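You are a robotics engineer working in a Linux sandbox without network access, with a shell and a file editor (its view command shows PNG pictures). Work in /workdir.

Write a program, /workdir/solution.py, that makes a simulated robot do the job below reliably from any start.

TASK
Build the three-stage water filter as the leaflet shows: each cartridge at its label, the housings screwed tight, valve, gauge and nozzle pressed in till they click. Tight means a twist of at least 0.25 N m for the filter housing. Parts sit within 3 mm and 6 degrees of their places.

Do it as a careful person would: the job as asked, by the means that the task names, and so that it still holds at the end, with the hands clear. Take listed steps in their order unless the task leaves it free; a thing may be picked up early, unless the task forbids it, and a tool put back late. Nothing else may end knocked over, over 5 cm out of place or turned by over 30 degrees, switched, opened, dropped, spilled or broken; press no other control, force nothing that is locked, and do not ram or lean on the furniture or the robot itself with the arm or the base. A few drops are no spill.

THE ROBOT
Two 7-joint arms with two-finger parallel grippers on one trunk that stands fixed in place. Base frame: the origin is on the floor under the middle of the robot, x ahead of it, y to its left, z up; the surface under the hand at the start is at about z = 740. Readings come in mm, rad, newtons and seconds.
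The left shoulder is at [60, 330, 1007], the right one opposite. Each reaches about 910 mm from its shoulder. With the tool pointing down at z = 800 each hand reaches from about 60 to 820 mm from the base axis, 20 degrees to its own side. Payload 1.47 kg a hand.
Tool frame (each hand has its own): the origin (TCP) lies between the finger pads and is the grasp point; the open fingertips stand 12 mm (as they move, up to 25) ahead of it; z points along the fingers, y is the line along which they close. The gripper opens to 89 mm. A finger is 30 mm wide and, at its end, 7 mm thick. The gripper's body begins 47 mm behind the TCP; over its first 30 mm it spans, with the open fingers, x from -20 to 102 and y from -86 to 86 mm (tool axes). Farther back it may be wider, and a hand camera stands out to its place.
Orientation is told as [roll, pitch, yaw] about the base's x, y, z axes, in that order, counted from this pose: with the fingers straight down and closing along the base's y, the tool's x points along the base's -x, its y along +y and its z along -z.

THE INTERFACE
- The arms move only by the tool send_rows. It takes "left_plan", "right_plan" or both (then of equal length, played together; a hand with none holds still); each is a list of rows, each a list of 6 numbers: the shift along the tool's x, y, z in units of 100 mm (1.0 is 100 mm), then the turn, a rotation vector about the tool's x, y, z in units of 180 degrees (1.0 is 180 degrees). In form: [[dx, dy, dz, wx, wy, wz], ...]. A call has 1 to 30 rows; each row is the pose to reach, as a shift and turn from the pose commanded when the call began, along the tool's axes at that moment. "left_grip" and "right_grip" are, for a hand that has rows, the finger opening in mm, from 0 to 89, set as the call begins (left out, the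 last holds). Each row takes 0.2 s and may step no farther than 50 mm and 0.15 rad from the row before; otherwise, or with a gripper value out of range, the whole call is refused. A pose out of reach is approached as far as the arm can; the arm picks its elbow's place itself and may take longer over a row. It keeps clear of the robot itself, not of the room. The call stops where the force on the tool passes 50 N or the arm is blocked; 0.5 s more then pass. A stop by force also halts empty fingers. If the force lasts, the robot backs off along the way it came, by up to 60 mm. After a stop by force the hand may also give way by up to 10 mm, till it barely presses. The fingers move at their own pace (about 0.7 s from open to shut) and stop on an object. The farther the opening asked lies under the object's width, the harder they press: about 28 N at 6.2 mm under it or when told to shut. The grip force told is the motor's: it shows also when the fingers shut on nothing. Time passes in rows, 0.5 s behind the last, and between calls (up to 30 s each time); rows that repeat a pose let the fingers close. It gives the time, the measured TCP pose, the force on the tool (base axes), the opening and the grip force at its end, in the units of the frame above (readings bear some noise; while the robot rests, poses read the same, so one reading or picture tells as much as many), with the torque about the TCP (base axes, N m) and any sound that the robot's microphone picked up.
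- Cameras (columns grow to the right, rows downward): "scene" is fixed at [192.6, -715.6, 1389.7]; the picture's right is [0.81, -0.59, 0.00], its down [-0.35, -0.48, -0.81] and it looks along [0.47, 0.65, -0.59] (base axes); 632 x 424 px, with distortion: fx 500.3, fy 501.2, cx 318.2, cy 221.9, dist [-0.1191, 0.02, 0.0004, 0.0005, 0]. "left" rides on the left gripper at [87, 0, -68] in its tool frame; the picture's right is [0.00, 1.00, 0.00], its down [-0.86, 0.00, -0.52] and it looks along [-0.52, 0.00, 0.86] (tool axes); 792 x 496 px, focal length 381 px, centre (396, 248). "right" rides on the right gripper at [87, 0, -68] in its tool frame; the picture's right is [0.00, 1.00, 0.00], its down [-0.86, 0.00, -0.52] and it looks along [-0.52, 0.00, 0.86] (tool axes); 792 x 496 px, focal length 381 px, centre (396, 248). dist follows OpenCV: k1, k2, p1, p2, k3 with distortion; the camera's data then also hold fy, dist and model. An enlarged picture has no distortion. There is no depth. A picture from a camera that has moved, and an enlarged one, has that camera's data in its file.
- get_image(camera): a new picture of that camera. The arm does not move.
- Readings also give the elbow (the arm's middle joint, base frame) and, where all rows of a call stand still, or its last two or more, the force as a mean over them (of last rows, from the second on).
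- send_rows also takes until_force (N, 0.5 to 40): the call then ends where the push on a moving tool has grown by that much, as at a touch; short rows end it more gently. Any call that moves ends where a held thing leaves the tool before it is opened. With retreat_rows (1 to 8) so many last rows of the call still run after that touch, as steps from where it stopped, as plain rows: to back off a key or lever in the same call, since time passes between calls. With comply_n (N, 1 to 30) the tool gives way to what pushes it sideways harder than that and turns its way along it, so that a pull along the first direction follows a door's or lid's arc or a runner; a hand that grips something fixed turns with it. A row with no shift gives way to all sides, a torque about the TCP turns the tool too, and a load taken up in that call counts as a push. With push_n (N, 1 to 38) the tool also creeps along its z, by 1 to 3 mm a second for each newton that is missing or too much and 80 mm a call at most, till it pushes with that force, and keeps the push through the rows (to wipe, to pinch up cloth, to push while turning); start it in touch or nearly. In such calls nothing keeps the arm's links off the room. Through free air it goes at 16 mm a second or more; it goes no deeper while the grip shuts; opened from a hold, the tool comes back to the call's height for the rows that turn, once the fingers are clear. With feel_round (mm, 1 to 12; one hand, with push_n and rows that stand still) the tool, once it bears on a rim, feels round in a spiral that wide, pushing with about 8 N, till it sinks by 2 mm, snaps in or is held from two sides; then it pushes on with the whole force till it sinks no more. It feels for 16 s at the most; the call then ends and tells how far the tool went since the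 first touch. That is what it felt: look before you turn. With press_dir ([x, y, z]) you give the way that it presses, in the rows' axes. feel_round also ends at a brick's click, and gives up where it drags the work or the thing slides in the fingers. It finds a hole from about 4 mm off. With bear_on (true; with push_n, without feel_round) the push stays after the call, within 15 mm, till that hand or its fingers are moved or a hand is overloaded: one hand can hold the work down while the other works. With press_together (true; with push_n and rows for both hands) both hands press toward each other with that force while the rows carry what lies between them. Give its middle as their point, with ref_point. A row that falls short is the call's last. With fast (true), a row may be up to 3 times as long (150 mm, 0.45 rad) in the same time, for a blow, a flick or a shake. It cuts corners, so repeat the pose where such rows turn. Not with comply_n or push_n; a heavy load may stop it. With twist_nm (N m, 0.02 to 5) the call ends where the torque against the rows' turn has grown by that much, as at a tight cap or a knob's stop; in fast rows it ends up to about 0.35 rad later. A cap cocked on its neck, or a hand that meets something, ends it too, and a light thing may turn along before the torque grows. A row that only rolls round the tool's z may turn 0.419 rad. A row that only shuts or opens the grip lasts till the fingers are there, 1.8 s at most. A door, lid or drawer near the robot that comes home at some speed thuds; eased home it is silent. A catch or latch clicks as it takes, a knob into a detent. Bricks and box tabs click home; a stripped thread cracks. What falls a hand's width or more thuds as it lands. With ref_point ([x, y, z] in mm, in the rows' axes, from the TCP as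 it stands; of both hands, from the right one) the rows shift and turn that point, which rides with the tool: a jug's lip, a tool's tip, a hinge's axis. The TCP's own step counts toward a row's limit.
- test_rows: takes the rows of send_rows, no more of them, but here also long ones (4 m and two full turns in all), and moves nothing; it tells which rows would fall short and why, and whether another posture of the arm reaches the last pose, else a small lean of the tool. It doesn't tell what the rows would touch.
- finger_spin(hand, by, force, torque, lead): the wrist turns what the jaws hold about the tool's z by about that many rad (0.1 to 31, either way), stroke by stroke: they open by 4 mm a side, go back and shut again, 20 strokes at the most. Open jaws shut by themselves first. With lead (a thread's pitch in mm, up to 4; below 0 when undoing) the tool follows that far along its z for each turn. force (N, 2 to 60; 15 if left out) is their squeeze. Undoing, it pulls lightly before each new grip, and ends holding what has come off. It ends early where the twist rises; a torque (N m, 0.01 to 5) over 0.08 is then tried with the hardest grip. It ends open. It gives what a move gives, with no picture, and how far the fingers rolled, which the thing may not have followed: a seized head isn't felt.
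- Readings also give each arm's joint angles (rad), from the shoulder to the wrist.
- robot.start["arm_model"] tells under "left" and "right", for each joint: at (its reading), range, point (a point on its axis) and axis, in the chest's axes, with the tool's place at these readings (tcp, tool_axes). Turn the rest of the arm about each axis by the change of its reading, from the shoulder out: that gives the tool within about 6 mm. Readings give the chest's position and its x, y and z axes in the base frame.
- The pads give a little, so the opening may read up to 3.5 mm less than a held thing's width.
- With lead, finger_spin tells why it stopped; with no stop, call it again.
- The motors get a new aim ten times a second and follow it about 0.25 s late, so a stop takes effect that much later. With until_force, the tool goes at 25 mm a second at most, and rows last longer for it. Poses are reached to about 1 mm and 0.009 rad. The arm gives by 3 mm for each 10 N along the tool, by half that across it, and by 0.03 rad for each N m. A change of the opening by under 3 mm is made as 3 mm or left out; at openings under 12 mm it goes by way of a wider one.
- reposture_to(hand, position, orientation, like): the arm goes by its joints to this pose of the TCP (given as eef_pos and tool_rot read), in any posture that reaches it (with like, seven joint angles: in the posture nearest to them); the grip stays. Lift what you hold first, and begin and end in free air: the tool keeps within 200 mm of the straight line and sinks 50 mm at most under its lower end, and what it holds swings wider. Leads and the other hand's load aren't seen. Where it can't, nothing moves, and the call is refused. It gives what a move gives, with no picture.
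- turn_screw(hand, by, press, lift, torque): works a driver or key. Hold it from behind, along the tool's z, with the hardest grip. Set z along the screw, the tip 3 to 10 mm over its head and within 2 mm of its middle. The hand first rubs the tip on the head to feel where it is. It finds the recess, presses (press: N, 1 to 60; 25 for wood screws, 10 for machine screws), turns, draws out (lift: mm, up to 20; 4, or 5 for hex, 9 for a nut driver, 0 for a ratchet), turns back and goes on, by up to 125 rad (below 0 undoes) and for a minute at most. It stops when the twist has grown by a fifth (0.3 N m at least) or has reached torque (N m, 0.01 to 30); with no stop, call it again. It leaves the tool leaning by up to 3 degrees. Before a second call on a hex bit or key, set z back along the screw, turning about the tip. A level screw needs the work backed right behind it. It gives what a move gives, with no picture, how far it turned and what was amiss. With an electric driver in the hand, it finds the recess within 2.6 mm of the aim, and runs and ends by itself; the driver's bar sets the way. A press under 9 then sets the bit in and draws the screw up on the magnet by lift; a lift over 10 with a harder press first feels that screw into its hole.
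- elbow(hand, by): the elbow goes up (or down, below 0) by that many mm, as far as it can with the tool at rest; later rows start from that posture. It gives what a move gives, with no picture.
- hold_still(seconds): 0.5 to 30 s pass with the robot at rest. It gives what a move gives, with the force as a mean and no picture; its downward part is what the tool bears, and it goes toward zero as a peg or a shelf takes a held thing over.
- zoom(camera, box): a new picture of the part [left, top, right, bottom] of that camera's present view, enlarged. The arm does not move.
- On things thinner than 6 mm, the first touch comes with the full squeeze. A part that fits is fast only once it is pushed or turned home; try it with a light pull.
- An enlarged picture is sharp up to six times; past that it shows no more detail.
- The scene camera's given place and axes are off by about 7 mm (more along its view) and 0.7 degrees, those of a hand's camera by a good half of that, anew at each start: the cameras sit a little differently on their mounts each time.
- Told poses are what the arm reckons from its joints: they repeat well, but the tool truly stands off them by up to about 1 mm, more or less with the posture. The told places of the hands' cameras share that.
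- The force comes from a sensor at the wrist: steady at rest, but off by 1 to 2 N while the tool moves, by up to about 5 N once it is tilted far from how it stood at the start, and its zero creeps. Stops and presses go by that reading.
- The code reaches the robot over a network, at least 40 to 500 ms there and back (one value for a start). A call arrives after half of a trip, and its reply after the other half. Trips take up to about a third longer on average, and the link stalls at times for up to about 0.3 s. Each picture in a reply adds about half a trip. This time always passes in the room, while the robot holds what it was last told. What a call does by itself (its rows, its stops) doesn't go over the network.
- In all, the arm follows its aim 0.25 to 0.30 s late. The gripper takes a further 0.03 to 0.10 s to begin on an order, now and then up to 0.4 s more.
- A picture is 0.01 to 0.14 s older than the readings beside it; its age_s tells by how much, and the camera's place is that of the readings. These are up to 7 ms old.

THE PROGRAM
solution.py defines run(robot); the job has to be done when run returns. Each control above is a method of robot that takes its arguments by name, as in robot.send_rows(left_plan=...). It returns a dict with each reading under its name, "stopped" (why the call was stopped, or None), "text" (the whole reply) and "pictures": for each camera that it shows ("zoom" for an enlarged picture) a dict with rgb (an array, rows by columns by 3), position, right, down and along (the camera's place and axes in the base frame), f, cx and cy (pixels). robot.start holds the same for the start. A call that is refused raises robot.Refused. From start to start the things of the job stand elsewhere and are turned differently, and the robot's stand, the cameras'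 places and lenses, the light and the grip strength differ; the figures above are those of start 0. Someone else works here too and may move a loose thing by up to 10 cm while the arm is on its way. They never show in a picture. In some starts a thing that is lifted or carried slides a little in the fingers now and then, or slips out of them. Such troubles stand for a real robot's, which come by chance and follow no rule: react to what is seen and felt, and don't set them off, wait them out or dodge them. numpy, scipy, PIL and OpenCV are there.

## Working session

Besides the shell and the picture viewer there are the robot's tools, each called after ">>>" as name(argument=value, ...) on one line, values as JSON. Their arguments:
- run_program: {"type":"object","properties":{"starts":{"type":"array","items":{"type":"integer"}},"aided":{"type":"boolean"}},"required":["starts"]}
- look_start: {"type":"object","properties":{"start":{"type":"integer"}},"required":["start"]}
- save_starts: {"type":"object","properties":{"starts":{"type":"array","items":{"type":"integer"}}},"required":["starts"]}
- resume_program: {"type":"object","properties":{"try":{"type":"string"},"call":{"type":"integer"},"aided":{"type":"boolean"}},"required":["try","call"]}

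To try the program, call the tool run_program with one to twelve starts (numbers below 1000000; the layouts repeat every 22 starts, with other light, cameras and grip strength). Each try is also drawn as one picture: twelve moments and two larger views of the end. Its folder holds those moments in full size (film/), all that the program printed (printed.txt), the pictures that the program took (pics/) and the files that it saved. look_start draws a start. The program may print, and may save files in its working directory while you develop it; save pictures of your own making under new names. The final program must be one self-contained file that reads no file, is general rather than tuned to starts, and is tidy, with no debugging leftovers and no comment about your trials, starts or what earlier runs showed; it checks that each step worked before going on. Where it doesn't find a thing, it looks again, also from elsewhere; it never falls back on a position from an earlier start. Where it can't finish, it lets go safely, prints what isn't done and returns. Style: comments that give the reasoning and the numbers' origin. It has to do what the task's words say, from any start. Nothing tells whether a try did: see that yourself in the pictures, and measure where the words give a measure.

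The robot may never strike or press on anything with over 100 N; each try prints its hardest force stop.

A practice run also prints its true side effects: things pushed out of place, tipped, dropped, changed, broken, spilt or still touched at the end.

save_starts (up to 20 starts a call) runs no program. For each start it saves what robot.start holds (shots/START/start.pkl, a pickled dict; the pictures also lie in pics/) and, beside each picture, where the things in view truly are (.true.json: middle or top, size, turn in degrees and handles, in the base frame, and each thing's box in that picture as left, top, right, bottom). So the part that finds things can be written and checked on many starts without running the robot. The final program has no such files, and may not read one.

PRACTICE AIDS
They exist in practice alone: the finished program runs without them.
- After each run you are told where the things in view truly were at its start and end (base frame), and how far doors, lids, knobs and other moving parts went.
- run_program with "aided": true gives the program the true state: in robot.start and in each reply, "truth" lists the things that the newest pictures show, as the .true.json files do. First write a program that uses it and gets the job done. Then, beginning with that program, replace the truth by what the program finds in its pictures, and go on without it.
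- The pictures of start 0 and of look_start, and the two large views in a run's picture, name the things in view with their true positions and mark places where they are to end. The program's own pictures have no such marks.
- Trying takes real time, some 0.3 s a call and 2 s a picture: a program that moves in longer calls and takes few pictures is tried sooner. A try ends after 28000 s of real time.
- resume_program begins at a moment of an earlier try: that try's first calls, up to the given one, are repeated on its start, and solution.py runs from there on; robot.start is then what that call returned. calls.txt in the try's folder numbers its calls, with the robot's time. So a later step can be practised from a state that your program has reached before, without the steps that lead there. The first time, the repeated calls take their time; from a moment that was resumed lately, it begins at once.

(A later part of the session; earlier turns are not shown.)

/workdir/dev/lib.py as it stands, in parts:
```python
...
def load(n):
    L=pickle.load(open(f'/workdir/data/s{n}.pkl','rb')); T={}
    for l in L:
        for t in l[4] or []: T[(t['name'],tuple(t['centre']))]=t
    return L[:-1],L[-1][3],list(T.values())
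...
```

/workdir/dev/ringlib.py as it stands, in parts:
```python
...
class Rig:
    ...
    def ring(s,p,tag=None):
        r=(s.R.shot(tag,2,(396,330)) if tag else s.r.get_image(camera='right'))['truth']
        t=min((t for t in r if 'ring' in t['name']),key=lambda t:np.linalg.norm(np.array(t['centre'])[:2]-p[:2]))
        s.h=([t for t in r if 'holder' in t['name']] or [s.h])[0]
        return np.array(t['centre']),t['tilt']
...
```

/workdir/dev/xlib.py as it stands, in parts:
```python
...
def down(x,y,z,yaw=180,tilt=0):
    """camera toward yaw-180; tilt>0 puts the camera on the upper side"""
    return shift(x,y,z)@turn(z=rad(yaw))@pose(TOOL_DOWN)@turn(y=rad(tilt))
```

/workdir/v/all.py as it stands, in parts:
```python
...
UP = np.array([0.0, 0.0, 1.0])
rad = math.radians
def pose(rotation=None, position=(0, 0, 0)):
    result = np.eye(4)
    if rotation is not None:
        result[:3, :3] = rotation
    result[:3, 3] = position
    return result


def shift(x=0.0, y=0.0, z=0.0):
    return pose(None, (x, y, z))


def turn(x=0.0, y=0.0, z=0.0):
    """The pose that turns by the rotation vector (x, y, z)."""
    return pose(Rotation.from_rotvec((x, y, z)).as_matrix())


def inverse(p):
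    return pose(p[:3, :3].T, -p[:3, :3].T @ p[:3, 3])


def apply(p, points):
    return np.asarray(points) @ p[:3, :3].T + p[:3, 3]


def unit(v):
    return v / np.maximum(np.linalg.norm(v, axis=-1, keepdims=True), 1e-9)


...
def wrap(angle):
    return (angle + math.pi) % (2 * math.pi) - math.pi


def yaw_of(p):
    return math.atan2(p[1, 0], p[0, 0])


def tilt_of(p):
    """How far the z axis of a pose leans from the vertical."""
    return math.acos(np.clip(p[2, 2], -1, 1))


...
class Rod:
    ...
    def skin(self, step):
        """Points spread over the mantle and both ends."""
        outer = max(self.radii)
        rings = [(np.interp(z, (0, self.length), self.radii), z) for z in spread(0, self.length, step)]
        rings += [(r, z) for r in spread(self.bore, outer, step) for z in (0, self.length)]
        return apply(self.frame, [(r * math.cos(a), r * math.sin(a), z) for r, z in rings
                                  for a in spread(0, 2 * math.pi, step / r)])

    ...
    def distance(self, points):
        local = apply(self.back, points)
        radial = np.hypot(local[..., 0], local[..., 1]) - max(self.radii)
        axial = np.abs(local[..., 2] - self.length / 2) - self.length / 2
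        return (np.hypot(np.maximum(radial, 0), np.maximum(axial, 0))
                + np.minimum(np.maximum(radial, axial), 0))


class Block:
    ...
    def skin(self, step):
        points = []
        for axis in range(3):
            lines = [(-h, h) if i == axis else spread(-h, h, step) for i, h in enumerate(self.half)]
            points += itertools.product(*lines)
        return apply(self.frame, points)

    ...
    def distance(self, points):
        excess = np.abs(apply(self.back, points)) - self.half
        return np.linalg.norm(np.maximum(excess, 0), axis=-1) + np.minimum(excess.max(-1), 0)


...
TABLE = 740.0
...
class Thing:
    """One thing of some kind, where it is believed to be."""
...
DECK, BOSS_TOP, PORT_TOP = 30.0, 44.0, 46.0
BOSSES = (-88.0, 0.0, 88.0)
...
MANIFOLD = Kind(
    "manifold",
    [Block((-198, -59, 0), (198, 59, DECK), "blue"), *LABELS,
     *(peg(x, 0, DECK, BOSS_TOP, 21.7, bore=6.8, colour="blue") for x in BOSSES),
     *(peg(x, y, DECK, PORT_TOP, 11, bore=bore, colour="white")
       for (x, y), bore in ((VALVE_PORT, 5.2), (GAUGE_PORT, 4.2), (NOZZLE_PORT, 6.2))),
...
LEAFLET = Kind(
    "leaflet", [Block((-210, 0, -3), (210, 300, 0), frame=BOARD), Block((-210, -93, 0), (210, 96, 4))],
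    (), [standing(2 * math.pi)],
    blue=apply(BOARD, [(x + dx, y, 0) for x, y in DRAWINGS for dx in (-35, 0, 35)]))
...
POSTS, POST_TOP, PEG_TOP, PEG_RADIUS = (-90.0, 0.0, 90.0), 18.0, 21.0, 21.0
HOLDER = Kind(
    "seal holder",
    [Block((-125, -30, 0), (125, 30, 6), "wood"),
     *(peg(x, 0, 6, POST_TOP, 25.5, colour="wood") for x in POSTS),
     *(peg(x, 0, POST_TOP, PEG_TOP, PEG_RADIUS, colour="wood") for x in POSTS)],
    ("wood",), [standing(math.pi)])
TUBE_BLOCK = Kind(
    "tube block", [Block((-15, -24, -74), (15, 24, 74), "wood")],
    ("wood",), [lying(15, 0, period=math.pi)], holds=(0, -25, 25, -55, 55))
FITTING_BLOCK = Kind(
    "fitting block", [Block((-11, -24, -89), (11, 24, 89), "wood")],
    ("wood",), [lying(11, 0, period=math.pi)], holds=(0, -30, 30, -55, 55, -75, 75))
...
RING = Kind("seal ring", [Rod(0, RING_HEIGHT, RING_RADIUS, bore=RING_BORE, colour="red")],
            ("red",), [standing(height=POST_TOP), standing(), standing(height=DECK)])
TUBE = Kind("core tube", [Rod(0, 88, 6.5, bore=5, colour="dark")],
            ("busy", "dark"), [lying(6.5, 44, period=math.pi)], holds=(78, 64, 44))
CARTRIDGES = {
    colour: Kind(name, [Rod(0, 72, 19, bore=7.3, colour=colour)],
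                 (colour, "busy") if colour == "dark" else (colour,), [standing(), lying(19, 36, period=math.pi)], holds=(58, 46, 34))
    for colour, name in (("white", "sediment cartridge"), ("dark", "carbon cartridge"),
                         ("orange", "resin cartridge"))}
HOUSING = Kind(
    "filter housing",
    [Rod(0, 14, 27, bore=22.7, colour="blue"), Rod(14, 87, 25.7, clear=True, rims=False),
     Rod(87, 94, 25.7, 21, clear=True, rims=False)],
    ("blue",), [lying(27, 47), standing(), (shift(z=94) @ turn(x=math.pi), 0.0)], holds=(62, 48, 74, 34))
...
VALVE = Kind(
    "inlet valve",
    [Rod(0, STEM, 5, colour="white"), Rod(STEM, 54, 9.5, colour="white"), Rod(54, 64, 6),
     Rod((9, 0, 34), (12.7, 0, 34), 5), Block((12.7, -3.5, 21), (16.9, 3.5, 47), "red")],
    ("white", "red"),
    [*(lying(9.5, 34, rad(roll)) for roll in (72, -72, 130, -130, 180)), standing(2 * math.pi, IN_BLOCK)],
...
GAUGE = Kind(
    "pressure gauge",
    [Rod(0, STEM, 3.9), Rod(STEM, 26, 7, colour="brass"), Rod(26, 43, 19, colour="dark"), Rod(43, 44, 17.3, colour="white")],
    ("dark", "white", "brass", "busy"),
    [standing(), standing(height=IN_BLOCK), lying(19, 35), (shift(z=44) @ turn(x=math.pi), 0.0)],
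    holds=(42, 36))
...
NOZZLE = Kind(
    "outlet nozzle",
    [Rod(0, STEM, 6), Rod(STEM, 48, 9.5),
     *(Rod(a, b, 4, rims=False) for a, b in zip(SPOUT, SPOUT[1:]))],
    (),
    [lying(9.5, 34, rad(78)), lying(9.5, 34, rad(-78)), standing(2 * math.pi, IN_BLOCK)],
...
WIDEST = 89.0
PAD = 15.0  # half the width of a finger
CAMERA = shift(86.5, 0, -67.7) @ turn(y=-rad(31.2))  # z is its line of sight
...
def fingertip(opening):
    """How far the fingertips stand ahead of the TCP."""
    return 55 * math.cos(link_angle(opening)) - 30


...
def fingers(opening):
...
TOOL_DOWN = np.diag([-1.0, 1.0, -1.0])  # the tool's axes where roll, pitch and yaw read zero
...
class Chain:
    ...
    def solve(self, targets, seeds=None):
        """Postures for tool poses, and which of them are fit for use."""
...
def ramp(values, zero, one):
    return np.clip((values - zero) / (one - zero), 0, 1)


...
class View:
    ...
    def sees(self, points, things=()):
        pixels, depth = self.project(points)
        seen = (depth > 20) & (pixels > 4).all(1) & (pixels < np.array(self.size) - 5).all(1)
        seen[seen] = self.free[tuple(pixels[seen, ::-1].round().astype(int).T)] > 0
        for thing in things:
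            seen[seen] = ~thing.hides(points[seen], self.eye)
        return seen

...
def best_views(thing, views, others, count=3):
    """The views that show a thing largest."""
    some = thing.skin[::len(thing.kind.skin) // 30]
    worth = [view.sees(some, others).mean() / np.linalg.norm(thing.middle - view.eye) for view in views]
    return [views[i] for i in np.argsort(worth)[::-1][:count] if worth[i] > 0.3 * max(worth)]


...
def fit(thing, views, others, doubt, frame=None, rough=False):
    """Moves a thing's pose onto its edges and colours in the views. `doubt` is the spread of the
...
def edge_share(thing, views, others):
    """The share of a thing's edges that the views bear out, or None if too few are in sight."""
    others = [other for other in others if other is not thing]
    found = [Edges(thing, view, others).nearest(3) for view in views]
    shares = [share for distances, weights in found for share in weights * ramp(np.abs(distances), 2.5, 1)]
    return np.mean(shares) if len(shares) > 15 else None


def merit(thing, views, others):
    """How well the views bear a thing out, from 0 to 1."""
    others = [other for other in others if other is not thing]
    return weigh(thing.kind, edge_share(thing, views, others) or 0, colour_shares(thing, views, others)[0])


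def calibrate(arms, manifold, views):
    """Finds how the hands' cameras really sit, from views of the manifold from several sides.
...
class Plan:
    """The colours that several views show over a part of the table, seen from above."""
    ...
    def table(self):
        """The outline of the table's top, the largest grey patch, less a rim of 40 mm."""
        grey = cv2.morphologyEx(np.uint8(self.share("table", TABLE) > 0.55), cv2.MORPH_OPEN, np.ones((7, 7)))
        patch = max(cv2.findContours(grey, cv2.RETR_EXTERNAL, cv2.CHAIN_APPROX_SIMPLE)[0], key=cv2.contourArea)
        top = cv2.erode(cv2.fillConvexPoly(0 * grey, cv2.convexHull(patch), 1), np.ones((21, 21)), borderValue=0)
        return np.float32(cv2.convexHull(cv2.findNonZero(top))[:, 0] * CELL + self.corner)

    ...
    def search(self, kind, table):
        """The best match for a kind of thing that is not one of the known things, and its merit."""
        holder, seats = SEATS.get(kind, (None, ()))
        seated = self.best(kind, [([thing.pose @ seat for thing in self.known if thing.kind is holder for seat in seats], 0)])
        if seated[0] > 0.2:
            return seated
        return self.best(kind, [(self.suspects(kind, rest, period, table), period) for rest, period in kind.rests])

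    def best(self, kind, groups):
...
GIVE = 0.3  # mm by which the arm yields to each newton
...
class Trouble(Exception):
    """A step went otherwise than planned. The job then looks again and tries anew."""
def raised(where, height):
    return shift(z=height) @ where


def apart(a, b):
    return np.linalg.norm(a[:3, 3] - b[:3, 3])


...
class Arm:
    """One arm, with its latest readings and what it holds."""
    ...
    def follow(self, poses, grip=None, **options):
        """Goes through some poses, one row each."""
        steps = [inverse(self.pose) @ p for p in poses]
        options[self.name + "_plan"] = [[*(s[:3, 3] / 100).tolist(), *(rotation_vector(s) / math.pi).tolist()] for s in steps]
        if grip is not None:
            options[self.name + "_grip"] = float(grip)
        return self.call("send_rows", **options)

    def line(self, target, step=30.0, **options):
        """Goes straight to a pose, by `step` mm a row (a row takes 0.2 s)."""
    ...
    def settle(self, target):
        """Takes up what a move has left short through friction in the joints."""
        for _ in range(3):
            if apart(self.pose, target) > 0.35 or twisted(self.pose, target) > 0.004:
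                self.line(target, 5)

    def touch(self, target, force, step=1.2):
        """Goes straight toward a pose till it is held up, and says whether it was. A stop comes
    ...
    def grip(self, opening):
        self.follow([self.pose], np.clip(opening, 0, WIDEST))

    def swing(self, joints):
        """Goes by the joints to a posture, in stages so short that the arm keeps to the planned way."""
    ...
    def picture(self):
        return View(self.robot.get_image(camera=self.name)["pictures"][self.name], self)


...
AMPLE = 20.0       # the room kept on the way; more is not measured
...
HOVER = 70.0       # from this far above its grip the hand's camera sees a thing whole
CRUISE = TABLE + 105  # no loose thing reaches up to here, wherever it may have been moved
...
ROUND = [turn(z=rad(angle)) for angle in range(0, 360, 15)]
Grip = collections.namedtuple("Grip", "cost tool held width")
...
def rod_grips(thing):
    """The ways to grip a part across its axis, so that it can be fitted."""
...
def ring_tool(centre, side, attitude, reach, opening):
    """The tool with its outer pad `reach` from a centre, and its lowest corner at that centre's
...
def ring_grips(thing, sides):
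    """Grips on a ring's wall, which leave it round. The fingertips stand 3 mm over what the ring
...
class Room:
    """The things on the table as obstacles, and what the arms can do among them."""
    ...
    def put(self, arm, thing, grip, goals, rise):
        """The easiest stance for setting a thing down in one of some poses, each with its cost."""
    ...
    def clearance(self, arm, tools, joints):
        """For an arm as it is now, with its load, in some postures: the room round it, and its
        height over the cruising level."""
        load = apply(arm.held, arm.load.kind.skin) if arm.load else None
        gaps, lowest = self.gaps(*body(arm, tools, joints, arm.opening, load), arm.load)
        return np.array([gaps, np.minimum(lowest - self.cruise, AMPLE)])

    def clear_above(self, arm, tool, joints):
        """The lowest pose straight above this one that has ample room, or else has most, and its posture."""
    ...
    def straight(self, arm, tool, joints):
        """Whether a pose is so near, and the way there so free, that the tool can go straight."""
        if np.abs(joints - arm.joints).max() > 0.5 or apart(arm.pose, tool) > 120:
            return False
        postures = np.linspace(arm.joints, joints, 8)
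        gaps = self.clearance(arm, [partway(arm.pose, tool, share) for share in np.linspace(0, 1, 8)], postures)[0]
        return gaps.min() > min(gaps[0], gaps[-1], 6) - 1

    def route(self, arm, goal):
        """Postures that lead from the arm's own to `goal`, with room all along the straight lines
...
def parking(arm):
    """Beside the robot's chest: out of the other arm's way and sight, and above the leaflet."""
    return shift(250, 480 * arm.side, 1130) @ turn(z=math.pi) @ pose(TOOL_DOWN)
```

```bash
cd /workdir; cat > src/p7_job.py <<'EOF'


# ---------------------------------------------------------------------------
# Keeping track of the things, and getting about among them.
# ---------------------------------------------------------------------------

# What there is to find. Those things come first that hide or hold others.
STOCK = [LEAFLET, HOLDER, FITTING_BLOCK, TUBE_BLOCK, *[RING] * 3, *CARTRIDGES.values(),
         *[HOUSING] * 3, VALVE, GAUGE, NOZZLE, *[TUBE] * 3]
IN_REACH = (150, -1050), (1150, 1050)
OVER_LEAFLET = 1020.0  # the leaflet is the tallest thing; its top stands at 1004
SURE, DOUBTFUL = 0.2, 0.12  # things have a merit of 0.25 to 0.7 where they are, and near 0 elsewhere


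def viewpoint(eye, yaw, lean):
    """The tool pose that puts its camera at `eye`. At a lean of 31 degrees that looks straight down."""
    attitude = turn(z=rad(yaw)) @ pose(TOOL_DOWN) @ turn(y=rad(lean))
    return shift(*eye) @ attitude @ shift(*-CAMERA[:3, 3])


def backed(stance):
    return stance.tool @ shift(z=-stance.back)


class Bench:
    """The table with what is known to be on it, and the two arms."""

    def __init__(self, robot):
        self.arms = [Arm(robot, "left"), Arm(robot, "right")]
        self.things = []
        self.room = Room(self.arms, self.things, OVER_LEAFLET)
        self.manifold = self.table = None

    def all_of(self, kind):
        return [thing for thing in self.things if thing.kind is kind]

    # --- getting about ---

    def go(self, arm, tool, joints=None):
        """Takes an arm to a pose: straight if that is near, else up, across and down."""
        (joints,), _ = arm.chain.solve(tool, joints)
        if not self.room.straight(arm, tool, joints):
            self.rise(arm)
            for stop in self.room.route(arm, self.room.clear_above(arm, tool, joints)[1]):
                arm.swing(stop)
            arm.line(self.room.clear_above(arm, tool, joints)[0])
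        arm.line(tool, 20)

    def rise(self, arm):
        above = self.room.clear_above(arm, arm.pose, arm.joints)[0]
        if apart(above, arm.pose) > 1:
            arm.line(above, 20)

    def park(self, *arms):
        for arm in arms:
            if apart(arm.pose, parking(arm)) > 20:
                self.go(arm, parking(arm))

    def use(self, arm):
        """Only one arm at a time is over the table."""
        self.park(*(other for other in self.arms if other is not arm))

    def hover(self, stance, height=HOVER):
        arm = stance.arm
        self.use(arm)
        self.rise(arm)
        arm.grip(stance.opening)
        self.go(arm, raised(backed(stance), height), stance.joints)

    def withdraw(self, stance):
        """Lets go of what the hand holds, and leaves it by the planned way."""
        arm = stance.arm
        arm.load = None
        arm.grip(stance.opening)
        if stance.back:
            arm.line(arm.pose @ shift(z=-stance.back), 8)
        arm.line(raised(arm.pose, HOVER), 10)

    # --- looking ---

    def pictures_from(self, arm, tools):
        """Pictures from those of some poses that an arm can take safely."""
        views = []
        for tool in tools:
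            joints, good = arm.chain.solve(tool)
            if good[0] and (self.room.clearance(arm, tool, joints)[:, 0] > (AMPLE - 5, -5)).all():
                self.use(arm)
                self.go(arm, tool)
                if not arm.load and arm.opening < WIDEST - 5:
                    arm.grip(WIDEST)
                views.append(arm.picture())
        return views

    def overview(self, aside=0.0):
        """Eight pictures from 460 mm above the table, which show each place in reach at least twice."""
        return [view for arm in self.arms for view in self.pictures_from(arm, [
            viewpoint((x - abs(aside), arm.side * y + aside, 1200), 180, 31)
            for x, y in ((480, 560), (780, 520), (780, 170), (480, 170))])]

    def look_round(self, arm, spot, distance, count):
        """Pictures of a spot, from sides that differ as much as the arm allows."""
        tools = [viewpoint(spot, yaw, lean) @ CAMERA @ shift(z=-distance) @ inverse(CAMERA)
                 for lean in (45, 0, 60, 20) for yaw in range(180, 540, 30)]
        joints, good = arm.chain.solve(tools)
        good &= (self.room.clearance(arm, tools, joints).T > (AMPLE - 5, -5)).all(1)
        tools, chosen = [tool for tool, fine in zip(tools, good) if fine], []
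        while tools and len(chosen) < count:
            chosen.append(max(tools, key=lambda tool: min((apart(tool @ CAMERA, other @ CAMERA) for other in chosen), default=0)))
        return self.pictures_from(arm, sorted(chosen, key=lambda tool: wrap(yaw_of(tool))))

    def nearest_arm(self, spot):
        return min(self.arms, key=lambda arm: np.linalg.norm(arm.chain.shoulder - spot))

    def survey(self):
        """Finds the manifold, calibrates both cameras on it, and then finds all the rest."""
        for arm in self.arms:
            arm.line(raised(arm.pose, max(0, OVER_LEAFLET + 90 - arm.pose[2, 3])))
        views = []
        for aside in (0, 70, -70):
            views = views[-8:] + self.overview(aside)
            plan = Plan(views, [], *IN_REACH)
            self.table = plan.table()
            found = [plan.search(kind, self.table) for kind in (MANIFOLD, LEAFLET)]
            if min(worth for worth, _ in found) > SURE:
                break
        else:
            raise Trouble("the manifold and the leaflet are not to be seen")
        self.manifold, leaflet = (thing for _, thing in found)
        self.manifold.fitted = True
        self.things += [self.manifold, leaflet]
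        self.room.cruise = CRUISE
        middle = apply(self.manifold.pose, (0, 0, DECK))
        close = [view for arm in self.arms[::-1] for view in self.look_round(arm, middle + (0, 50 * arm.side, 0), 270, 4)]
        calibrate(self.arms, self.manifold, views + close)
        self.things.remove(leaflet)
        self.take_stock(views, *IN_REACH)
        for aside in (70, -70):
            if self.missing():
                self.take_stock(self.overview(aside), *IN_REACH)
        return close

    def missing(self):
        return list((collections.Counter(STOCK) - collections.Counter(thing.kind for thing in self.things)).elements())

    def take_stock(self, views, low, high):
        """Forgets the things that new pictures show to be gone, and looks for all that are missing."""
        for thing in list(self.things):
            if not thing.fitted and all(thing is not arm.load for arm in self.arms) and self.gone(thing, views):
                self.things.remove(thing)
        for kind in self.missing():
            worth, thing = Plan(views, self.things, low, high).search(kind, self.table)
            if worth > SURE:
                self.things.append(thing)

    def gone(self, thing, views, doubt=3.0):
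        """Whether pictures show that a thing is not where it was. If it is there, its pose is refined."""
        others = [other for other in self.things if other is not thing]
        some = thing.skin[::len(thing.kind.skin) // 30]
        views = best_views(thing, [view for view in views if view.sees(some, others).mean() > 0.4], others) if views else []
        if not views:
            return False
        found = Thing(thing.kind, thing.pose)
        fit(found, views, others, (doubt, doubt, 0, 0, 0, doubt / max(thing.kind.radius, 40)))
        if merit(found, views, others) < DOUBTFUL:
            return True
        thing.pose = found.pose
        return False

    def search_near(self, spot):
        """Looks for what is missing: round a spot first, and then all over the table."""
        spot = np.array([*spot[:2], TABLE])
        self.take_stock(self.look_round(self.nearest_arm(spot), spot, 360, 4), spot[:2] - 260, spot[:2] + 260)
        if self.missing():
            self.take_stock(self.overview(), *IN_REACH)


# ---------------------------------------------------------------------------
# Handling single things.
# ---------------------------------------------------------------------------

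CHEAP = 3.2  # a move that costs more strains the arm or passes close by things


def spins(where, cost=0.0):
    return [(cost, where @ spin) for spin in ROUND]


class Hands(Bench):
    """Picking things up and setting them down."""

    def grips(self, thing):
        if thing.kind is not RING:
            return rod_grips(thing)
        holder = self.holder_of(thing)
        if self.raised_side(thing) is not None:
            return ring_grips(thing, [(0, self.raised_side(thing))])
        frame = turn(z=yaw_of(holder.pose) + math.pi / 2) if holder else np.eye(4)
        return ring_grips(thing, [(bool(holder) * 0.5 * abs(spin[1, 0]), (frame @ spin)[:3, 0]) for spin in ROUND[::2]])

    def holder_of(self, ring):
        return next((holder for holder in self.all_of(HOLDER) if holder.distance(ring.middle) < 8), None)

    def peg_under(self, ring):
        """The top of the holder's post or the manifold's boss that a ring lies on, if any."""
        pegs = [apply(holder.pose, (x, 0, PEG_TOP)) for holder in self.all_of(HOLDER) for x in POSTS]
        pegs += [apply(self.manifold.pose, (x, 0, BOSS_TOP)) for x in BOSSES]
        return next((peg for peg in pegs if np.linalg.norm(peg - ring.middle) < 22), None)

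    def raised_side(self, ring):
        """The side at which a ring stands up, if it does. Round a peg it can lie flat only within
        2.1 mm of the middle, and its offset is seen better than its tilt."""
        peg = self.peg_under(ring)
        if peg is not None:
            offset = (peg - ring.middle) * (1, 1, 0)
            return unit(offset) if np.linalg.norm(offset) > 3 else None
        return unit(-ring.pose[:3, 2] * (1, 1, 0)) if tilt_of(ring.pose) > rad(6) else None

    def come_to(self, thing, plan):
        """Hovers over a thing, ready to grip it. It may have been moved since it was last seen."""
        for _ in range(3):
            move = plan()
            if not move:
                raise Trouble(f"there is no way to move the {thing.kind.name}")
            self.hover(move.pick)
            view, before = move.pick.arm.picture(), thing.pose
            for other in [other for other in self.things if not other.fitted and apart(other.pose, before) < 200]:
                if self.gone(other, [view]):
                    self.things.remove(other)
                    raise Trouble(f"the {other.kind.name} is not where it was")
            change = thing.pose @ inverse(before)
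            if np.linalg.norm(apply(change, move.pick.tool[:3, 3]) - move.pick.tool[:3, 3]) < 3:
                return move._replace(pick=move.pick._replace(tool=change @ move.pick.tool))
        raise Trouble(f"the {thing.kind.name} does not keep still")

    def reach_in(self, stance):
        """Goes from the hover to the grip, stopping at any touch."""
        arm = stance.arm
        arm.settle(raised(backed(stance), HOVER))
        for tool in (backed(stance), stance.tool) if stance.back else (stance.tool,):
            if arm.touch(tool, 5, 2.5) and apart(arm.pose, tool) > 2.5:
                raise Trouble("the fingers met something on their way")
        arm.settle(stance.tool)

    def close_on(self, arm, thing, held, width):
        """Shuts the fingers. The pads' give hides up to 3.5 mm, and a part may roll to a narrower side."""
        arm.grip(0)
        if not max(3, width - 10) < arm.opening < width + 6:
            raise Trouble(f"the fingers did not close on the {thing.kind.name}")
        arm.load, arm.held = thing, held

    def take(self, thing, plan):
        """Picks a thing up as `plan` says, and returns the arm."""
        move = self.come_to(thing, plan)
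        arm = move.pick.arm
        if thing.kind is RING:
            for push in (0, 2, 4):
                if self.holder_of(thing) and self.raised_side(thing) is None:
                    self.cock(thing, move.pick, push)
                    move = self.come_to(thing, plan)
                    arm = move.pick.arm
            self.reach_in(move.pick)
            if arm.touch(raised(arm.pose, -3.5), 2, 0.5):
                arm.follow([raised(arm.pose, 0.6 + GIVE * 2)])
            self.close_on(arm, thing, inverse(arm.pose) @ move.pick.tool @ move.grip.held, 8)
        else:
            self.reach_in(move.pick)
            self.close_on(arm, thing, move.grip.held, move.grip.width)
        if arm.touch(raised(arm.pose, 30), 14, 3):
            raise Trouble(f"the {thing.kind.name} is stuck")
        return arm

    def cock(self, ring, stance, push):
        """A ring lies too close round its peg for a finger to get inside. So one finger pushes its
        wall inward and upward, till that side rides on top of the peg."""
        arm, peg = stance.arm, self.peg_under(ring)
        side = unit((stance.tool[:3, :3] @ (0, 1, 0)) * (1, 1, 0))
        side *= np.sign(side @ (stance.tool[:3, 3] - ring.middle))

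        def finger(reach, height):
            return ring_tool(peg + (height - PEG_TOP) * UP, side, pose(stance.tool[:3, :3]), reach, 66)

        arm.grip(66)
        self.reach_in(stance._replace(tool=finger(33, 12), back=0))
        arm.line(finger(27, 12.5), 3)
        arm.line(finger(20.5 - push, 21.8), 1.9)
        arm.line(raised(arm.pose, HOVER), 12)
        view = arm.picture()
        self.gone(self.holder_of(ring), [view], 4)
        ring.pose = shift(*self.peg_under(ring) - 4 * side - 1.5 * UP) @ turn(*rad(4) * np.cross(side, UP))
        fit(ring, [view], self.things, (4, 4, 1, 0.04, 0.04, 0))

    def measure_load(self, arm, view):
        """Finds how a part really sits in the fingers. They keep it in their middle plane, but in
        that plane it may have slid or swung."""
        thing, axis = arm.load, arm.load.pose[:3, 2]
        if thing.kind is RING:
            frame, doubts = shift(*thing.middle), [(1.5, 1.5, 1.5, 0.05, 0.05, 0), (4, 4, 4, 0.2, 0.2, 0)]
        else:
            sideways = unit(np.cross(arm.pose[:3, 1], axis))
            pads = apply(arm.pose, (0, 0, fingertip(arm.opening) - PAD))
            frame = pose(np.column_stack([sideways, np.cross(axis, sideways), axis]),
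                         thing.pose[:3, 3] + axis * (axis @ (pads - thing.pose[:3, 3])))
            spin = thing.kind in (VALVE, NOZZLE)
            doubts = [(0.8, 0.4, 1.2, 0.008, 0.03, 0.2 * spin), (3, 0.4, 8, 0.01, 0.2, 0.4 * spin)]
        others = [other for other in self.things if other is not thing]
        guesses = [Thing(thing.kind, thing.pose) for _ in doubts]
        for guess, doubt in zip(guesses, doubts):
            fit(guess, [view], others, doubt, frame)
        small, large = (edge_share(guess, [view], others) or 0 for guess in guesses)
        thing.pose = guesses[int(large > small + 0.06)].pose
        arm.held = inverse(arm.pose) @ thing.pose

    def present_grip(self, arm):
        """The grip that an arm has. A ring counts as level: it falls flat when it is let go."""
        held = arm.held
        if arm.load.kind is RING:
            level = pose(TOOL_DOWN) @ turn(y=arm.lean)
            held = pose(level[:3, :3].T, held[:3, 3])
        return Grip(0, arm.pose, held, min(arm.opening + 1, WIDEST) if arm.load.kind is not RING else 6)

    def free_spots(self, thing):
        """Places on the table with room all round for a hand, those first that both arms reach best."""
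        spots = np.array([(x, y, TABLE + 10.0) for x in range(340, 700, 20) for y in range(-400, 401, 20)
                          if cv2.pointPolygonTest(self.table, (x, y), True) > 60])
        room = np.min([other.distance(spots) for other in self.things if other is not thing], 0)
        costs = 3 * ramp(room, 130, 60) + np.hypot(spots[:, 0] - 460, spots[:, 1] / 1.5) / 150
        chosen = []
        for spot in spots[np.argsort(costs)][np.sort(costs) < 4]:
            if all(np.linalg.norm(spot - other) > 110 for other in chosen):
                chosen.append(spot)
        return chosen[:3]

    def stopovers(self, thing, onward):
        """Poses on the free table from which a thing can go on to its place, each with its cost."""
        lowest = thing.skin[:, 2].min()
        rests = [rest for rest, _ in thing.kind.rests if apply(rest, thing.kind.skin)[:, 2].min() < 2]
        present = shift(*-thing.middle[:2], -lowest) @ thing.pose
        alike = [rest for rest in rests if abs(rest[2, 2] - thing.pose[2, 2]) < 0.2]
        for rest in ([present] if alike and thing.kind is not RING else []) + rests:
            goals = []
            for spot, spin in itertools.product(self.free_spots(thing), ROUND[::2] if abs(rest[2, 2]) < 0.5 else ROUND[:1]):
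                goals.append(shift(*spot[:2], TABLE) @ spin @ rest)
            yield goals

    def set_down(self, arm, goals):
        """Sets the load down gently on the table, and sees where it has come to rest."""
        thing = arm.load
        stance = self.room.put(arm, thing, self.present_grip(arm), goals, HOVER)
        if not stance:
            raise Trouble(f"there is no way to set the {thing.kind.name} down")
        self.go(arm, raised(stance.tool, 40), stance.joints)
        arm.touch(raised(stance.tool, -6), 3)
        self.withdraw(stance)
        thing.pose = raised(thing.pose, TABLE - apply(thing.pose, thing.kind.fine)[:, 2].min())
        if self.gone(thing, [arm.picture()], 6):
            self.things.remove(thing)
            raise Trouble(f"the {thing.kind.name} has rolled away")
EOF
```

```text
(no output)
```

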